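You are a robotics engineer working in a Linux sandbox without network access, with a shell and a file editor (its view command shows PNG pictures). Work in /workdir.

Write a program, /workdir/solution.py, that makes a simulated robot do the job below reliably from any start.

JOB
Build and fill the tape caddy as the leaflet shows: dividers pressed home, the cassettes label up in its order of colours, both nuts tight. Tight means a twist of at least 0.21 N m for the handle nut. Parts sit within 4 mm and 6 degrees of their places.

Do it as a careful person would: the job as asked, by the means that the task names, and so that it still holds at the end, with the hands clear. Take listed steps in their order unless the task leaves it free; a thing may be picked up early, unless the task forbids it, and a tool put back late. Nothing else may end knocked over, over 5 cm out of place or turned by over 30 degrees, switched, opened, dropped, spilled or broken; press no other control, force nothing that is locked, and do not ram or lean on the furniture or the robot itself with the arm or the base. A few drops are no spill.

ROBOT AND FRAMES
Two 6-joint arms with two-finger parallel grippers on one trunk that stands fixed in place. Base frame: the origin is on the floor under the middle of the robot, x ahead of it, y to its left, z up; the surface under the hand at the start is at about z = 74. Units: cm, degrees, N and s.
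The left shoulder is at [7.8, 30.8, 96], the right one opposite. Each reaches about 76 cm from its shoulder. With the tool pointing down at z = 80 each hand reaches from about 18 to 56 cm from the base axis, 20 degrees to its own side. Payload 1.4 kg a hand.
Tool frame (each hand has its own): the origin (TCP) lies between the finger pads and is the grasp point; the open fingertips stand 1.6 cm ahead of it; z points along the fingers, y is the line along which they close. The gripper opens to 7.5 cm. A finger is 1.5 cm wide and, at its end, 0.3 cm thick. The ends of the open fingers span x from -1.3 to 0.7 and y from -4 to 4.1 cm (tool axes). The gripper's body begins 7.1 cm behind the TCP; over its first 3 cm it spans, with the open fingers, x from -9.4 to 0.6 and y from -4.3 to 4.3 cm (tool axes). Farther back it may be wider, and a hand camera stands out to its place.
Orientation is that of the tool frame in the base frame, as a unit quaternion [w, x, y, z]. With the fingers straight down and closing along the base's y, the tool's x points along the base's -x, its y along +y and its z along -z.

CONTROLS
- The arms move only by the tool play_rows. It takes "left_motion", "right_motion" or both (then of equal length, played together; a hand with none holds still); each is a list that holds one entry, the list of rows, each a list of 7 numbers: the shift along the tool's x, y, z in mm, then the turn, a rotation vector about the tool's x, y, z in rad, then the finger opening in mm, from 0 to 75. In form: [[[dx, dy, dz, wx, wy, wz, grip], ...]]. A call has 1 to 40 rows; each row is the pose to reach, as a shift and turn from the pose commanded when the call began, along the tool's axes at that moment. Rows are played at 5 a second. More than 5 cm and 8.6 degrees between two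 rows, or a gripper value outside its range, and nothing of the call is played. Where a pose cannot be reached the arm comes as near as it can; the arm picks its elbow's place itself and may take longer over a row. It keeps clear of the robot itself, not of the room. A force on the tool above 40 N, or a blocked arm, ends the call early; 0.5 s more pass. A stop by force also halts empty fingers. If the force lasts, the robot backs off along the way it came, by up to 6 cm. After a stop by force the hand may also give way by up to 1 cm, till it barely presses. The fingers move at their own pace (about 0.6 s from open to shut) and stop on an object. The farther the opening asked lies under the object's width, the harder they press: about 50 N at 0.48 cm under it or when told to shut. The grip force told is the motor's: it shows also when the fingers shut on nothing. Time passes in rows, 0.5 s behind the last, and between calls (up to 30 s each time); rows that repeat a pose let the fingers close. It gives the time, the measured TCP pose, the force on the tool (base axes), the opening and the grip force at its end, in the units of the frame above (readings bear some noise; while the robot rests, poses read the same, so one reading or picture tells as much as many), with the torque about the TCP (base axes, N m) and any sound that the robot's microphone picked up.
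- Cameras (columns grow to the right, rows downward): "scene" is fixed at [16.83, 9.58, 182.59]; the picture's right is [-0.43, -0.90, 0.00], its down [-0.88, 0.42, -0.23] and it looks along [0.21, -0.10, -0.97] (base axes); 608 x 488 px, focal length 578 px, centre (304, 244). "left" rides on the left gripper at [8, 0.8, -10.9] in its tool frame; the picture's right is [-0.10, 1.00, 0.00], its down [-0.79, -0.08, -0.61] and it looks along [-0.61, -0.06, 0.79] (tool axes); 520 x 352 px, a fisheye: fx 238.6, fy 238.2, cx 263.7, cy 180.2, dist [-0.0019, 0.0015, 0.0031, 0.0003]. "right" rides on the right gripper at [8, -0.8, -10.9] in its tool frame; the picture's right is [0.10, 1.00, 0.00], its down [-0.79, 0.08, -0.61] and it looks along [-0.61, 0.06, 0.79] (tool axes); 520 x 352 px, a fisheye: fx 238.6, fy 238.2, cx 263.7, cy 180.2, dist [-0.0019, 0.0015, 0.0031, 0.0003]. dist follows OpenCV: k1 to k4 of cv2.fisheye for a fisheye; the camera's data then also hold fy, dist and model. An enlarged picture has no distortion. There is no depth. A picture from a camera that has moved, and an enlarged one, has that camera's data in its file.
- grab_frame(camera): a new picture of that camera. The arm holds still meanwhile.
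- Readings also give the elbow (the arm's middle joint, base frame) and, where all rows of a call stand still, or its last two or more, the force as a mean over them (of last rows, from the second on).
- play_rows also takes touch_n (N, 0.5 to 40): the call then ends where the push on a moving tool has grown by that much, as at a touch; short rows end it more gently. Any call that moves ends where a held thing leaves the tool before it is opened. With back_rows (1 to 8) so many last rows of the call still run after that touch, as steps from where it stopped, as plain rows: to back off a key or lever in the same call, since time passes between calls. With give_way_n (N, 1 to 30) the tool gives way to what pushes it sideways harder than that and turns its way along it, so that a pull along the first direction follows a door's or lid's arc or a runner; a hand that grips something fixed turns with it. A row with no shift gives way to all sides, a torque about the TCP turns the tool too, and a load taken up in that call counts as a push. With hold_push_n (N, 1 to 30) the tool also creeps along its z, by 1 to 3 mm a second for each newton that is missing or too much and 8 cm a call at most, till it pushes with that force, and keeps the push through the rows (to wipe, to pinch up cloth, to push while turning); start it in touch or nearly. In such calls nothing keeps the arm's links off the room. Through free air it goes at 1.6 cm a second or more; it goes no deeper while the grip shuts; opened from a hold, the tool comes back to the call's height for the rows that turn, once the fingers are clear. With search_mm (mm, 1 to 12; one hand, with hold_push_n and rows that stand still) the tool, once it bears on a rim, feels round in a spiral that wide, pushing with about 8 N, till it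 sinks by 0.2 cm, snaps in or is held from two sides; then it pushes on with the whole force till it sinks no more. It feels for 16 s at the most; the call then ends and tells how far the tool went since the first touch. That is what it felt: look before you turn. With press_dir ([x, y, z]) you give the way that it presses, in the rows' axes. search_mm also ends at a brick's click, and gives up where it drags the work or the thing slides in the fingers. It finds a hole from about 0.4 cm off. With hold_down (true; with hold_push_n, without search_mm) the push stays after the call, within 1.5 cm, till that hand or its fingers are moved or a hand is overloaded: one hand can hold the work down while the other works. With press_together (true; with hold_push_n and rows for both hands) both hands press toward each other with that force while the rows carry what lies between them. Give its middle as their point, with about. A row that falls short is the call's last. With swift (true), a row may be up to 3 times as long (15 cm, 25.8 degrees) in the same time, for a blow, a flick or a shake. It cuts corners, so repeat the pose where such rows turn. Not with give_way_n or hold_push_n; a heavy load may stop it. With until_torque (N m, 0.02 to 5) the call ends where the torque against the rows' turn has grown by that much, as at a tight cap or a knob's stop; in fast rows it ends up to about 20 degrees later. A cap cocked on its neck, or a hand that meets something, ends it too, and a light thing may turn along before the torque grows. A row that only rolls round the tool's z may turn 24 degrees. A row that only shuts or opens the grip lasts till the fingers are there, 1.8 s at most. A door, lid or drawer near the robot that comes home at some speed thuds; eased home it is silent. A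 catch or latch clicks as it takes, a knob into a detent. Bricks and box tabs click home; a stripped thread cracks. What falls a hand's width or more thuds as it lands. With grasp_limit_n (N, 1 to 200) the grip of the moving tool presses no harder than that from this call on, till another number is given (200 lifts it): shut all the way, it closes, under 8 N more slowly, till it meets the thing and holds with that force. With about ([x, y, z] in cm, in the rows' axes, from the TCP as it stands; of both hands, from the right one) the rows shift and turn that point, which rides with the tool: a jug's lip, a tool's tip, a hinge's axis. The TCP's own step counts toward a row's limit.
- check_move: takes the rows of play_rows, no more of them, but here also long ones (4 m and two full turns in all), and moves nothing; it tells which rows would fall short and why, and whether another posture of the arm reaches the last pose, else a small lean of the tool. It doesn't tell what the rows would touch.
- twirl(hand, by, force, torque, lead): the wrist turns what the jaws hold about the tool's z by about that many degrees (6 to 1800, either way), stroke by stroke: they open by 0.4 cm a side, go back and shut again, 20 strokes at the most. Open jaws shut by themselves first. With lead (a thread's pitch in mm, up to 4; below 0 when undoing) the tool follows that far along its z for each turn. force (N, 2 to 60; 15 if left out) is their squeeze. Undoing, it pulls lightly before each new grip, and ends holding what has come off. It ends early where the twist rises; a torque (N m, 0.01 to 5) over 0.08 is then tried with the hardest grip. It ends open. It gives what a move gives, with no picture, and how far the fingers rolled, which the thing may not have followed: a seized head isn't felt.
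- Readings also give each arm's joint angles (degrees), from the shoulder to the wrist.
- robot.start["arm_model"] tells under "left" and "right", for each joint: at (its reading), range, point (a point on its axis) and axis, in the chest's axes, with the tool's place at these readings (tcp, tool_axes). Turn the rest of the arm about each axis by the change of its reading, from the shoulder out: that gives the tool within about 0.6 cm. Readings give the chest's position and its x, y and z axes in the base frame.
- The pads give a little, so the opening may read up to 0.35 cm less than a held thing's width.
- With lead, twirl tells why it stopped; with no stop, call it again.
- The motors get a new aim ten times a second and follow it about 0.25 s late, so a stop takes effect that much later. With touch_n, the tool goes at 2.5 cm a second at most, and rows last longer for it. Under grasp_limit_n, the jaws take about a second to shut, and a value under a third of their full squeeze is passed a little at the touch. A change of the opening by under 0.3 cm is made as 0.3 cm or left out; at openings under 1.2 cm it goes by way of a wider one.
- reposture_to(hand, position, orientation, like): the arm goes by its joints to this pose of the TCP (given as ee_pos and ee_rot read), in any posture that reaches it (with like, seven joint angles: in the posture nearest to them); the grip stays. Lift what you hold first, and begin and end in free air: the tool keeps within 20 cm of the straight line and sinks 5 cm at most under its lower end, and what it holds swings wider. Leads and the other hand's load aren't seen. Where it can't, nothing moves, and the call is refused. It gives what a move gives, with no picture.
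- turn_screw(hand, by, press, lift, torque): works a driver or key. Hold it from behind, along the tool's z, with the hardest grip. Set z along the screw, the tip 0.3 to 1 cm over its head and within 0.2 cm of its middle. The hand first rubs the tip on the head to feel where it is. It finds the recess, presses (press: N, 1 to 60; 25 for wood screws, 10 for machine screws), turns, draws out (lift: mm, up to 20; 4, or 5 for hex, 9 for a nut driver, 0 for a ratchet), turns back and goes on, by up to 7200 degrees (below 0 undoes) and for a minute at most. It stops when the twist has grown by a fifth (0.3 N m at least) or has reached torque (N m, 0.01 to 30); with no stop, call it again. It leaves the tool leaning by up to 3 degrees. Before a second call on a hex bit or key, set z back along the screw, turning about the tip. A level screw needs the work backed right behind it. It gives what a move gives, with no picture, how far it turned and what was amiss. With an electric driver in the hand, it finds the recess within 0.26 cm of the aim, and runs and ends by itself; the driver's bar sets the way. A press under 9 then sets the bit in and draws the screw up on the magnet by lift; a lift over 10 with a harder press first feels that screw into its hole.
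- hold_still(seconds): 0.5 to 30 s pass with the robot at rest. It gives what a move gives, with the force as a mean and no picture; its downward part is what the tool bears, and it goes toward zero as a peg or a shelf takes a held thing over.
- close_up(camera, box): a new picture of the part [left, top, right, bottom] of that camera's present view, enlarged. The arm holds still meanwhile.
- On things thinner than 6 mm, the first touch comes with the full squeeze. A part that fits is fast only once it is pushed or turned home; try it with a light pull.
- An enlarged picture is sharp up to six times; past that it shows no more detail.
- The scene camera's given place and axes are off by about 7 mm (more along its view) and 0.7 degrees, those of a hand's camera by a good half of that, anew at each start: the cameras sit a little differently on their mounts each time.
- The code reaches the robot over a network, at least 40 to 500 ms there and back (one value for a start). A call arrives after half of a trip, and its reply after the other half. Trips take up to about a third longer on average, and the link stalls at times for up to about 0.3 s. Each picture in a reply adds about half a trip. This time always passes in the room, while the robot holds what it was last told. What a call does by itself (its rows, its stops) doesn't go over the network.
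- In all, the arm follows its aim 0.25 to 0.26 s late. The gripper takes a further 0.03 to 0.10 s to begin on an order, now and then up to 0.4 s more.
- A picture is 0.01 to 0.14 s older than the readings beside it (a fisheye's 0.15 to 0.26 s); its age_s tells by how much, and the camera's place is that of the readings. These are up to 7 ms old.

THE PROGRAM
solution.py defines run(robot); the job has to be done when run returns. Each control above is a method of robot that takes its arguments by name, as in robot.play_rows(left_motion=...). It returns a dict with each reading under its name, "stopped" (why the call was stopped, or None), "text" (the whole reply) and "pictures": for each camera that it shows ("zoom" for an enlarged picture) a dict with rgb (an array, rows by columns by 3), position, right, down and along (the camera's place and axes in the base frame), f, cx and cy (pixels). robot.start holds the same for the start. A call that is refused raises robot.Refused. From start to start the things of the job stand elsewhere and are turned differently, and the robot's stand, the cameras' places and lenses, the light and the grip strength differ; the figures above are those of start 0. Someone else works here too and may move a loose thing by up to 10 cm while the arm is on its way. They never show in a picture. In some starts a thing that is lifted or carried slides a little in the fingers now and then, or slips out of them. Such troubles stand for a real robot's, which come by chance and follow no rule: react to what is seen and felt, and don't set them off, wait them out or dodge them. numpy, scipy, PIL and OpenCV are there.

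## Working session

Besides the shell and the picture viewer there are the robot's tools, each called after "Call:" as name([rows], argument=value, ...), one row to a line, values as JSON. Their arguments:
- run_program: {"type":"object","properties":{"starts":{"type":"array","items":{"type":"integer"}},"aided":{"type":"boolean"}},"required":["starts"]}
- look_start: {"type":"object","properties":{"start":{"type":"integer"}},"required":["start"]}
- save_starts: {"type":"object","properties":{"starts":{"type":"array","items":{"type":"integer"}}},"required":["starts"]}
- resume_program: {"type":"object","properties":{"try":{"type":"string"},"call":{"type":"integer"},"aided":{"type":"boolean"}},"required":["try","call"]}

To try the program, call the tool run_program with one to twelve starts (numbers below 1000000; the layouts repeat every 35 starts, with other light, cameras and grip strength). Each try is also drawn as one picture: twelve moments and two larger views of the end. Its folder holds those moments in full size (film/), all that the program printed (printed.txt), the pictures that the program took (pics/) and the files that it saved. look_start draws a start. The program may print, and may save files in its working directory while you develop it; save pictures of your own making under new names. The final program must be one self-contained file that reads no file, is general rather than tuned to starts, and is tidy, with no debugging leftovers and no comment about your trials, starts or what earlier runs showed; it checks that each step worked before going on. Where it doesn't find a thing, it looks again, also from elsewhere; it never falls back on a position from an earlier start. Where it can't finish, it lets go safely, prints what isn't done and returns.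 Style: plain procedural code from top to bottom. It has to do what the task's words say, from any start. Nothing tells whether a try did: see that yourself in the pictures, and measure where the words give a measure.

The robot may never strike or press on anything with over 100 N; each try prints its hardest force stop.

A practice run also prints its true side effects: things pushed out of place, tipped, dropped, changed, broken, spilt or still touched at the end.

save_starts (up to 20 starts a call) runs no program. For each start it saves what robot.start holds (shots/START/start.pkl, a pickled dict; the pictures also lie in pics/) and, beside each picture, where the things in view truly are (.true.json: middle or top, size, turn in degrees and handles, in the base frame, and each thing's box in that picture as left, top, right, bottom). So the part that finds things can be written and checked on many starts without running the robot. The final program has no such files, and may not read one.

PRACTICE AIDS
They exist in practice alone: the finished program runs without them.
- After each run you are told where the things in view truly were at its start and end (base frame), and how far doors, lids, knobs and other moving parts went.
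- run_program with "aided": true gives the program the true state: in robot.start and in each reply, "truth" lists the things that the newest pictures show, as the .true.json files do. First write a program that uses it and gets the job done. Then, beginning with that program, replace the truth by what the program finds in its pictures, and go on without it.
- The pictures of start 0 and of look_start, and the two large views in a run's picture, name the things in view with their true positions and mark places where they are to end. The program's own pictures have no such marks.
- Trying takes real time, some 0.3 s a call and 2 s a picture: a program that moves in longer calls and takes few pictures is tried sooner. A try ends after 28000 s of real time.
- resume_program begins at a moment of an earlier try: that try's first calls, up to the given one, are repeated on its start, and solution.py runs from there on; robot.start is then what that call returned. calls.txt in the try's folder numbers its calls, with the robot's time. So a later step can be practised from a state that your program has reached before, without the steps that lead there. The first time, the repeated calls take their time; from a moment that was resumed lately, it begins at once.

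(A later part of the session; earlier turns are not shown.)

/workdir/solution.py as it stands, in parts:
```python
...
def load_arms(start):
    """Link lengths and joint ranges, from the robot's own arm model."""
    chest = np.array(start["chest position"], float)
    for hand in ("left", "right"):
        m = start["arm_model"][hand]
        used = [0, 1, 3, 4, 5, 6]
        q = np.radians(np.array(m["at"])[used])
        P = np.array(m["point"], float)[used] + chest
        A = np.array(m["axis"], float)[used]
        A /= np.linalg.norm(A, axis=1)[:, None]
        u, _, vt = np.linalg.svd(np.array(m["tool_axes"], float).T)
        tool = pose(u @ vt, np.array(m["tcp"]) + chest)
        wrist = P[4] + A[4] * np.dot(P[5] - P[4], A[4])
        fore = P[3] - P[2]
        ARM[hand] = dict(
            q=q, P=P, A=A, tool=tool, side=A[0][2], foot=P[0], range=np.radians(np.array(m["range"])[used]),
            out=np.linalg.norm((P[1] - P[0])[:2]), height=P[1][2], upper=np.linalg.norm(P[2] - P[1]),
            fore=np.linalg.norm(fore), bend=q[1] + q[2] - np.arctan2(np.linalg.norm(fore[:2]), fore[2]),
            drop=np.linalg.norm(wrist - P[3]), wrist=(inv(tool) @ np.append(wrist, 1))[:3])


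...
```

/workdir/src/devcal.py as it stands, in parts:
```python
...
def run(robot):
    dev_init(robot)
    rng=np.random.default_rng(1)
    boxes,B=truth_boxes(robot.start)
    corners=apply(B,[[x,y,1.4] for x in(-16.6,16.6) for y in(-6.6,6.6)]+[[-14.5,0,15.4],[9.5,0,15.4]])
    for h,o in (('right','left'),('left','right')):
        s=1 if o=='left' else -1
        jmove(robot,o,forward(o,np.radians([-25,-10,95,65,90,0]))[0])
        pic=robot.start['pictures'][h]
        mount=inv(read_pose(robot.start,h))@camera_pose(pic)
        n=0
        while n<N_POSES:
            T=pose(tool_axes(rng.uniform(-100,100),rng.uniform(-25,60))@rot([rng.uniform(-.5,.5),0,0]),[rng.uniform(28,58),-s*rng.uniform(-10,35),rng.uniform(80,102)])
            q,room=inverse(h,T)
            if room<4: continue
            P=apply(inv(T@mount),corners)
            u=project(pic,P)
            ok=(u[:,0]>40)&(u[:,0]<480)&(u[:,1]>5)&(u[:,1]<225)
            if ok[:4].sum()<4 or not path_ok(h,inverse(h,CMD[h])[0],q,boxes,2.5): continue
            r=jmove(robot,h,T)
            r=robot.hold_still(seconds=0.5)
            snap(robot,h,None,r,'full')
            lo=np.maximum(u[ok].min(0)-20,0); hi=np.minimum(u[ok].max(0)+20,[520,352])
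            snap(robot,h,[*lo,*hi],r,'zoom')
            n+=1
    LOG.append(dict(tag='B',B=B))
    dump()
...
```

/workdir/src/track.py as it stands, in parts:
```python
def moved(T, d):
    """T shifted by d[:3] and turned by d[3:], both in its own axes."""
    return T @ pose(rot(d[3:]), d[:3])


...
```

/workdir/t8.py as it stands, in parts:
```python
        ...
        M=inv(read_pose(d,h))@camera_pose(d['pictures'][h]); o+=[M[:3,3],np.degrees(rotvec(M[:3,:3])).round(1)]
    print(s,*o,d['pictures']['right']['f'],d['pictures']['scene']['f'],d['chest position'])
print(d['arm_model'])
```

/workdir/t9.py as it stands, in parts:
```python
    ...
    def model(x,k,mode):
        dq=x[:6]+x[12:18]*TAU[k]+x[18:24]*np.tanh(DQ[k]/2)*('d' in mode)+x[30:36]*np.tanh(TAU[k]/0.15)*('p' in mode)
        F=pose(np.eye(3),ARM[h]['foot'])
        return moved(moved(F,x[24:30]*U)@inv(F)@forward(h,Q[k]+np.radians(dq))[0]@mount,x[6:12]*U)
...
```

View /workdir/v/a.png

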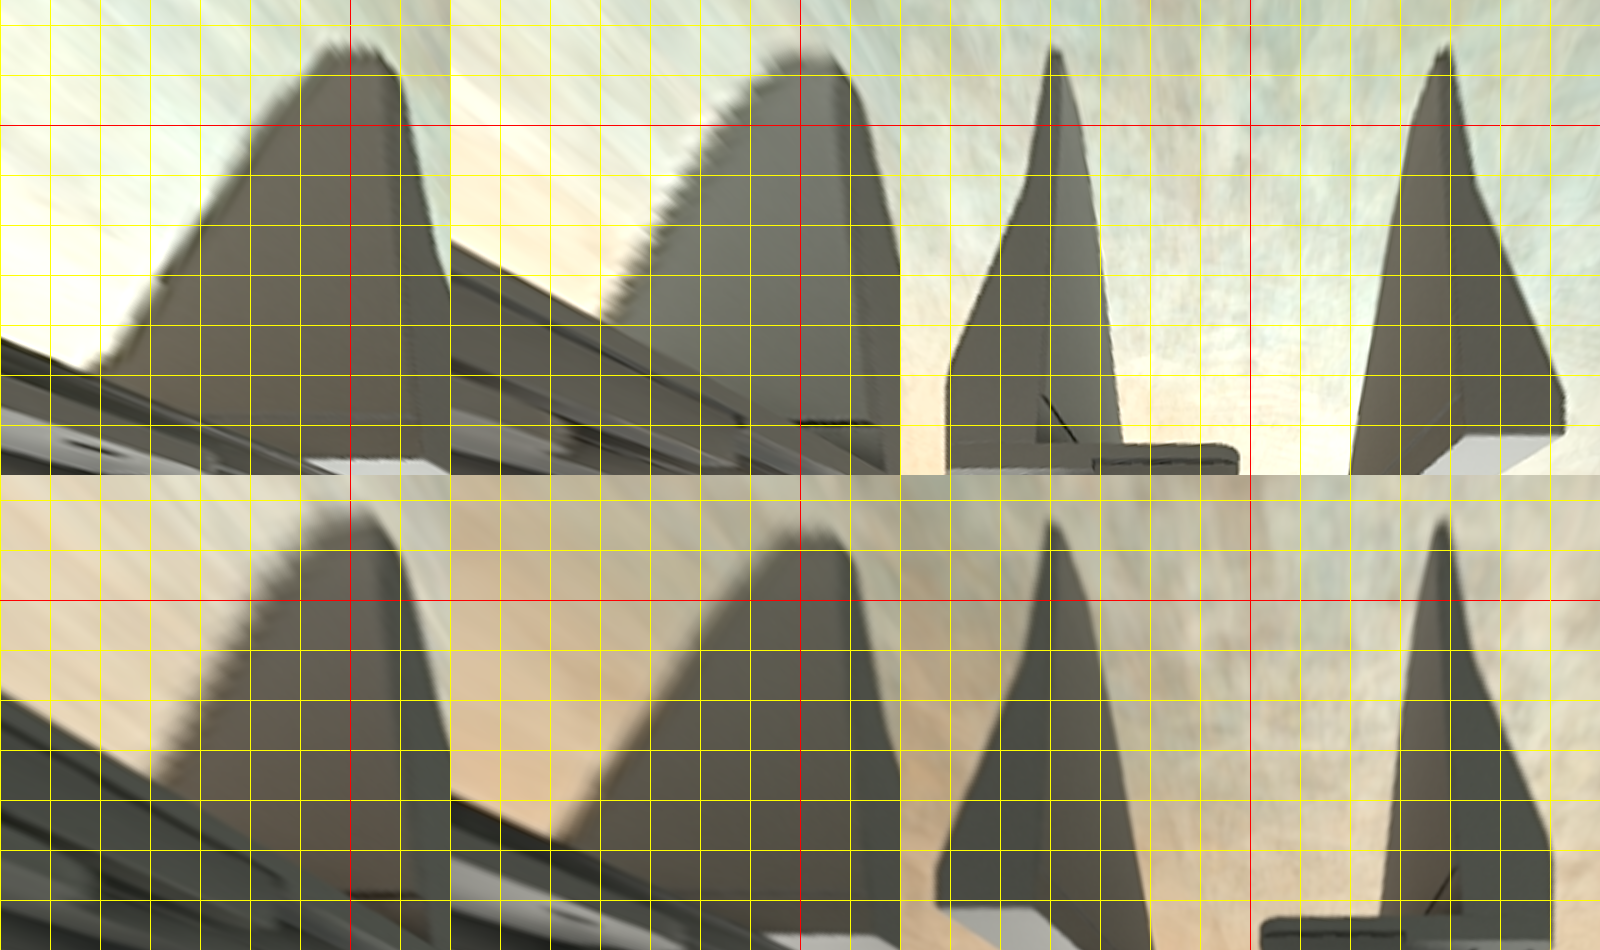

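```bash
cd /workdir && mkdir -p old && cp -r src old/src1 && cat > src/kin.py <<'E'
"""Builds and fills the tape caddy.

One Kalman filter holds the arms' calibration and the pose of every part. Pictures are matched against
solid models of the parts, a planner finds grasps and regrasps, and each step is checked and retried.
Units: cm, radians unless named otherwise, N.
"""
from functools import lru_cache

import cv2
import numpy as np
from scipy.spatial import ConvexHull
from scipy.spatial.transform import Rotation

HANDS = ("left", "right")
TABLE = 74.0
DEG = np.pi / 180
UP = np.array([0.0, 0.0, 1.0])
ARM = {}


# ---------------------------------------------------------------- poses and arm kinematics

def rot(v):
    return cv2.Rodrigues(np.asarray(v, float).reshape(3, 1))[0]


def rotvec(R):
    return Rotation.from_matrix(R).as_rotvec()


def unit(v):
    return v / (np.linalg.norm(v, axis=-1, keepdims=True) + 1e-12)


def pose(R, p):
    R, p = np.asarray(R, float), np.asarray(p, float)
    T = np.zeros(np.broadcast_shapes(R.shape[:-2], p.shape[:-1]) + (4, 4))
    T[..., :3, :3], T[..., :3, 3], T[..., 3, 3] = R, p, 1
    return T


def shift(p):
    return pose(np.eye(3), p)


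def spin(angle):
    c, s = np.cos(angle), np.sin(angle)
    return pose(np.stack([c, -s, 0 * c, s, c, 0 * c, 0 * c, 0 * c, 1 + 0 * c], -1).reshape(np.shape(c) + (3, 3)), 0 * UP)


def inv(T):
    R = np.swapaxes(T[..., :3, :3], -1, -2)
    return pose(R, -(R @ T[..., :3, 3:])[..., 0])


def apply(T, P):
    return np.asarray(P, float) @ T[:3, :3].T + T[:3, 3]


def moved(T, d):
    """T shifted by d[:3] and turned by d[3:], both in its own axes."""
    return T @ pose(rot(d[3:]), d[:3])


def offset(T0, T):
    d = inv(T0) @ T
    return np.r_[d[:3, 3], rotvec(d[:3, :3])]


def adjoint(T):
    A = np.zeros((6, 6))
    A[:3, :3] = A[3:, 3:] = T[:3, :3]
    A[:3, 3:] = np.cross(np.eye(3), T[:3, 3]) @ T[:3, :3]
    return A


def read_pose(reply, hand):
    w, x, y, z = reply[hand + "_ee_rot"]
    return pose(Rotation.from_quat([x, y, z, w]).as_matrix(), reply[hand + "_ee_pos"])


def load_arms(start):
    """Link lengths and joint ranges, from the robot's own arm model."""
    chest = np.array(start["chest position"], float)
    for hand in HANDS:
        m = start["arm_model"][hand]
        used = [0, 1, 3, 4, 5, 6]
        q = np.radians(np.array(m["at"])[used])
        P = np.array(m["point"], float)[used] + chest
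        A = unit(np.array(m["axis"], float)[used])
        u, _, vt = np.linalg.svd(np.array(m["tool_axes"], float).T)
        tool = pose(u @ vt, np.array(m["tcp"]) + chest)
        wrist = P[4] + A[4] * np.dot(P[5] - P[4], A[4])
        fore = P[3] - P[2]
        screws = np.zeros((6, 4, 4))
        screws[:, :3, :3], screws[:, :3, 3] = np.cross(np.eye(3), A[:, None]), np.cross(P, A)
        ARM[hand] = dict(
            q=q, P=P, A=A, screws=screws, tool=tool, side=A[0][2], foot=P[0],
            range=np.radians(np.array(m["range"])[used]), out=np.linalg.norm((P[1] - P[0])[:2]), height=P[1][2],
            upper=np.linalg.norm(P[2] - P[1]), fore=np.linalg.norm(fore),
            bend=q[1] + q[2] - np.arctan2(np.linalg.norm(fore[:2]), fore[2]),
            drop=np.linalg.norm(wrist - P[3]), wrist=apply(inv(tool), wrist))


def forward(hand, q):
    """Tool pose, joint points and joint axes at joint angles q of any leading shape."""
    a = ARM[hand]
    T, points, axes = np.eye(4), [], []
    for j, K in enumerate(a["screws"]):
        turn = (q[..., j] - a["q"][j])[..., None, None]
        T = T @ (np.eye(4) + np.sin(turn) * K + (1 - np.cos(turn)) * (K @ K))
        points.append(T[..., :3, :3] @ a["P"][j] + T[..., :3, 3])
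        axes.append(T[..., :3, :3] @ a["A"][j])
    return T @ a["tool"], np.stack(points, -2), np.stack(axes, -2)


def inverse(hand, T, zero=0.0):
    """Joint readings for tool poses of any leading shape, and the degrees left to the nearest limit."""
    a = ARM[hand]
    R = T[..., :3, :3]
    W = T[..., :3, 3] + R @ a["wrist"] - a["foot"] * [1, 1, 0]
    az = np.arctan2(W[..., 1], W[..., 0])
    c, s = np.cos(az), np.sin(az)
    z, x = R[..., 2], R[..., 0]
    zr, zn = z[..., 0] * c + z[..., 1] * s, -z[..., 0] * s + z[..., 1] * c
    pitch = np.arctan2(zr, z[..., 2]) % (2 * np.pi)
    r = np.hypot(W[..., 0], W[..., 1]) - a["drop"] * np.sin(pitch) - a["out"]
    h = W[..., 2] - a["drop"] * np.cos(pitch) - a["height"]
    d = np.hypot(r, h)
    elbow = np.arccos(np.clip((d * d - a["upper"] ** 2 - a["fore"] ** 2) / (2 * a["upper"] * a["fore"]), -1, 1))
    q2 = np.arctan2(r, h) - np.arctan2(a["fore"] * np.sin(elbow), a["upper"] + a["fore"] * np.cos(elbow))
    q3 = elbow + a["bend"]
    ahead = np.stack([-np.cos(pitch) * c, -np.cos(pitch) * s, np.sin(pitch)], -1)
    roll = np.arctan2(-np.sum(x * np.cross(ahead, z), -1), -np.sum(x * ahead, -1))
    q = np.stack([az * a["side"], q2, q3, pitch - q2 - q3,
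                  np.pi / 2 - a["side"] * np.arcsin(np.clip(zn, -1, 1)), -a["side"] * roll], -1) - zero
    room = np.degrees(np.minimum(q - a["range"][:, 0], a["range"][:, 1] - q).min(-1))
    return q, np.minimum(room, (a["upper"] + a["fore"] - d) * 6)


def gravity_torques(hand, q):
    """The joints' load from the arm's own weight, in N m."""
    T, P, A = forward(hand, q)
    masses = [((P[1] + P[2]) / 2, 1.0, 2), ((P[2] + P[3]) / 2, 0.9, 3), (0.3 * P[3] + 0.7 * P[4], 0.45, 4),
              (apply(T, [-4.4, 0, -15]), 0.4, 5), (apply(T, [-4.0, 0, -9]), 0.7, 6)]
    torque = np.zeros(6)
    for centre, mass, joints in masses:
        arm = centre - P[:joints]
        torque[:joints] += 0.0981 * mass * (A[:joints, 1] * arm[:, 0] - A[:joints, 0] * arm[:, 1])
    return torque
E
cat > src/state.py <<'E'


# ---------------------------------------------------------------- the filter: calibration and poses

VALUE, BLOCK, PARENT, THING = {}, {}, {}, {}
FILTER = {"cov": np.zeros((0, 0))}


def variances(cm, degrees):
    return np.diag(np.r_[np.broadcast_to(cm, 3), np.broadcast_to(degrees, 3) * DEG] ** 2)


def set_block(name, value, cov, parent=None):
    """Start or restart six states of the filter: a pose in its parent's frame, or one number for each joint."""
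    if name not in BLOCK:
        BLOCK[name] = slice(len(FILTER["cov"]), len(FILTER["cov"]) + 6)
        FILTER["cov"] = np.pad(FILTER["cov"], (0, 6))
    own, P = BLOCK[name], FILTER["cov"]
    P[own, :] = P[:, own] = 0
    P[own, own] = cov
    VALUE[name], PARENT[name] = value, parent


def loosen(name, cov):
    FILTER["cov"][BLOCK[name], BLOCK[name]] += cov


def level_cov(T, cm, degrees, lean=0.03):
    """The uncertainty, in its own axes, of a thing that rests on a level surface."""
    A = adjoint(pose(T[:3, :3].T, 0 * UP))
    return A @ variances([cm, cm, 0.1 * lean], [lean, lean, degrees]) @ A.T


PLAY = np.array([0.08, 0.06, 0.06, 0.15, 0.12, 0.2]) * DEG


def start_filter(start):
    load_arms(start)
    set_block("scene camera", camera_pose(start["pictures"]["scene"]), variances([0.6, 0.6, 1.0], 0.6))
    for hand in HANDS:
        a, tool = ARM[hand], read_pose(start, hand)
        a.update(mount=inv(tool) @ camera_pose(start["pictures"][hand]), lens=start["pictures"][hand], command=tool,
                 joints=inverse(hand, tool)[0], gap=start[hand + "_finger_gap"], grip=75.0, held=None)
        set_block(hand + " foot", shift(a["foot"]), variances(0.7, [0.6, 0.9, 0.2]))
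        set_block(hand + " zero", np.zeros(6), variances(np.array([0.8, 0.8, 0.8]) * DEG, 2.2))
        set_block(hand + " sag", np.array([0, 0.04, 0.02, 0.55, 0.7, 0.5]) * DEG,
                  variances(np.array([0.01, 0.05, 0.08]) * DEG, [0.3, 0.3, 0.5]))
        set_block(hand + " play", np.zeros(6), np.diag(PLAY ** 2))
        set_block(hand + " camera", a["mount"], variances(0.3, 0.35), hand)


def note_joints(hand, q):
    """Take in new joint readings. What was known of a joint's play fades as the joint moves."""
    keep = np.exp(-np.abs(q - ARM[hand]["joints"]) / (3 * DEG))
    own, P = BLOCK[hand + " play"], FILTER["cov"]
    P[own, :] *= keep[:, None]
    P[:, own] *= keep
    P[own, own] += np.diag(PLAY ** 2 * (1 - keep ** 2))
    VALUE[hand + " play"] = VALUE[hand + " play"] * keep
    ARM[hand]["joints"] = q


def foot_error(hand):
    return VALUE[hand + " foot"] @ shift(-ARM[hand]["foot"])


def joint_error(hand, q):
    return VALUE[hand + " zero"] + VALUE[hand + " sag"] * gravity_torques(hand, q) + VALUE[hand + " play"]


def frame(name):
    """The true pose of a hand, a camera or a thing, and how it moves with the filter's states."""
    if name is None:
        return np.eye(4), np.zeros((6, len(FILTER["cov"])))
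    if name not in HANDS:
        T, J = frame(PARENT[name])
        T = T @ VALUE[name]
        J[:, BLOCK[name]] += adjoint(T)
        return T, J
    q, J = ARM[name]["joints"], frame(None)[1]
    T, points, axes = forward(name, q + joint_error(name, q))
    screws = adjoint(foot_error(name)) @ np.vstack([np.cross(points, axes).T, axes.T])
    J[:, BLOCK[name + " zero"]] = J[:, BLOCK[name + " play"]] = screws
    J[:, BLOCK[name + " sag"]] = screws * gravity_torques(name, q)
    J[:, BLOCK[name + " foot"]] = adjoint(VALUE[name + " foot"])
    return foot_error(name) @ T, J


def where(name):
    if name in HANDS:
        return frame(name)[0]
    return VALUE[name] if PARENT[name] is None else where(PARENT[name]) @ VALUE[name]


def relative(a, b):
    """The pose of b as seen from a, its rates with the filter's states and its covariance in b's axes."""
    (Ta, Ja), (Tb, Jb) = frame(a), frame(b)
    H = adjoint(inv(Tb)) @ (Jb - Ja)
    return inv(Ta) @ Tb, H, H @ FILTER["cov"] @ H.T


def update_filter(H, before, change, after):
    """A measurement has changed a relative pose by change, and its covariance from before to after."""
    gain = np.linalg.solve(before, H @ FILTER["cov"]).T
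    P = FILTER["cov"] - gain @ (before - after) @ gain.T
    FILTER["cov"] = (P + P.T) / 2
    step = gain @ change
    for name, own in BLOCK.items():
        VALUE[name] = moved(VALUE[name], step[own]) if VALUE[name].ndim == 2 else VALUE[name] + step[own]


def solve(hand, T):
    """Rough joint readings that bring the true tool to the poses T, and the room left to the limits."""
    return inverse(hand, inv(foot_error(hand)) @ T, ARM[hand].get("error", VALUE[hand + " zero"]))


def solve_exactly(hand, T):
    q = inverse(hand, inv(foot_error(hand)) @ T)[0]
    return q - joint_error(hand, q - joint_error(hand, q))
E
cat > src/cam.py <<'E'


# ---------------------------------------------------------------- cameras

def camera_pose(pic):
    u, _, vt = np.linalg.svd(np.column_stack([pic["right"], pic["down"], pic["along"]]))
    return pose(u @ vt, pic["position"])


def project(pic, P):
    """Pixels of points given in the camera's frame."""
    centre = np.array([pic["cx"], pic["cy"]]) - 0.5
    if "dist" not in pic:
        return centre + pic["f"] * P[..., :2] / np.maximum(P[..., 2:], 1e-3)
    r = np.hypot(P[..., 0], P[..., 1]) + 1e-9
    a = np.arctan2(r, P[..., 2])
    k = pic["dist"]
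    s = a * (1 + a ** 2 * (k[0] + a ** 2 * (k[1] + a ** 2 * (k[2] + a ** 2 * k[3])))) / r
    return centre + P[..., :2] * s[..., None] * [pic["f"], pic["fy"]]


def rays(pic, uv):
    """Unit directions, in the camera's frame, of pixels."""
    x, y = (uv[..., 0] + 0.5 - pic["cx"]) / pic["f"], (uv[..., 1] + 0.5 - pic["cy"]) / pic.get("fy", pic["f"])
    if "dist" not in pic:
        return unit(np.stack([x, y, np.ones_like(x)], -1))
    r = np.hypot(x, y) + 1e-9
    a, k = r, pic["dist"]
    for _ in range(4):
        a = r / (1 + a ** 2 * (k[0] + a ** 2 * (k[1] + a ** 2 * (k[2] + a ** 2 * k[3]))))
    return np.stack([np.sin(a) * x / r, np.sin(a) * y / r, np.cos(a)], -1)


def in_view(pic, uv, border):
    h, w = pic["rgb"].shape[:2]
    ok = (uv[..., 0] > border) & (uv[..., 0] < w - 1 - border) & (uv[..., 1] > border) & (uv[..., 1] < h - 1 - border)
    if "dist" in pic:
        ok &= np.hypot(uv[..., 0] - pic["cx"], uv[..., 1] - pic["cy"]) < 250 - border
    return ok


def smooth(pic, sigma):
    key = "blur %.1f" % sigma
    if key not in pic:
        pic[key] = cv2.GaussianBlur(pic["rgb"].astype(np.float32), (0, 0), sigma)
    return pic[key]


def pick_pixels(image, uv):
    """The image's values at pixel places of any leading shape."""
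    flat = np.asarray(uv, np.float32).reshape(-1, 2)
    grid = np.pad(flat, ((0, 512 - len(flat) % 512), (0, 0))).reshape(-1, 512, 2)
    values = cv2.remap(image, grid, None, cv2.INTER_LINEAR, borderMode=cv2.BORDER_REPLICATE)
    return values.reshape((-1,) + image.shape[2:])[:len(flat)].reshape(uv.shape[:-1] + image.shape[2:])
E
python - <<'E'
import json,pickle
for s in range(20):
    d=pickle.load(open(f'/workdir/shots/{s}/start.pkl','rb'))
    t=json.load(open(f'/workdir/shots/{s}/pics/000_scene.true.json'))['things']
    print(s,sorted(set((x['name'].split()[-1],x['centre'][2],tuple(x['size']),x['tilt']) for x in t)) if s<2 else sorted(set(x['centre'][2] for x in t)), d['left_finger_gap'])
E
```

```text
0 [('base', 81.7, (33.2, 13.2, 15.4), 0), ('bottle', 77.7, (3.0, 3.0, 7.4), 0), ('cassette', 78.0, (1.7, 10.9, 6.9), 0), ('divider', 74.7, (1.4, 6.0, 3.8), 90), ('handle', 74.8, (27.0, 2.6, 1.6), 0), ('upright', 79.2, (2.0, 5.6, 10.5), 0)] 7.5
1 [('base', 81.7, (33.2, 13.2, 15.4), 0), ('bottle', 77.7, (3.0, 3.0, 7.4), 0), ('cassette', 78.0, (1.7, 10.9, 6.9), 0), ('divider', 74.7, (1.4, 6.0, 3.8), 90), ('handle', 74.8, (27.0, 2.6, 1.6), 0), ('upright', 79.2, (2.0, 5.6, 10.5), 0)] 7.5
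2 [74.7, 74.8, 77.7, 78.0, 79.2, 81.7] 7.51
3 [74.7, 74.8, 77.7, 78.0, 79.2, 81.7] 7.5
4 [74.7, 74.8, 77.7, 78.0, 79.2, 81.7] 7.5
5 [74.7, 74.8, 77.7, 78.0, 79.2, 81.7] 7.49
6 [74.7, 74.8, 77.7, 78.0, 79.2, 81.7] 7.5
7 [74.7, 74.8, 77.7, 78.0, 79.2, 81.7] 7.5
8 [74.7, 74.8, 77.7, 78.0, 79.2, 81.7] 7.5
9 [74.7, 74.8, 77.7, 78.0, 79.2, 81.7] 7.5
10 [74.7, 74.8, 77.7, 78.0, 79.2, 81.7] 7.51
11 [74.7, 74.8, 77.7, 78.0, 79.2, 81.7] 7.5
12 [74.7, 74.8, 77.7, 78.0, 79.2, 81.7] 7.5
13 [74.7, 74.8, 77.7, 78.0, 79.2, 81.7] 7.5
14 [74.7, 74.8, 77.7, 78.0, 79.2, 81.7] 7.49
15 [74.7, 74.8, 77.7, 78.0, 79.2, 81.7] 7.49
16 [74.7, 74.8, 77.7, 78.0, 79.2, 81.7] 7.49
17 [74.7, 74.8, 77.7, 78.0, 79.2, 81.7] 7.5
18 [74.7, 74.8, 77.7, 78.0, 79.2, 81.7] 7.51
19 [74.7, 74.8, 75.9, 77.7, 78.0, 79.2, 81.7] 7.5
```

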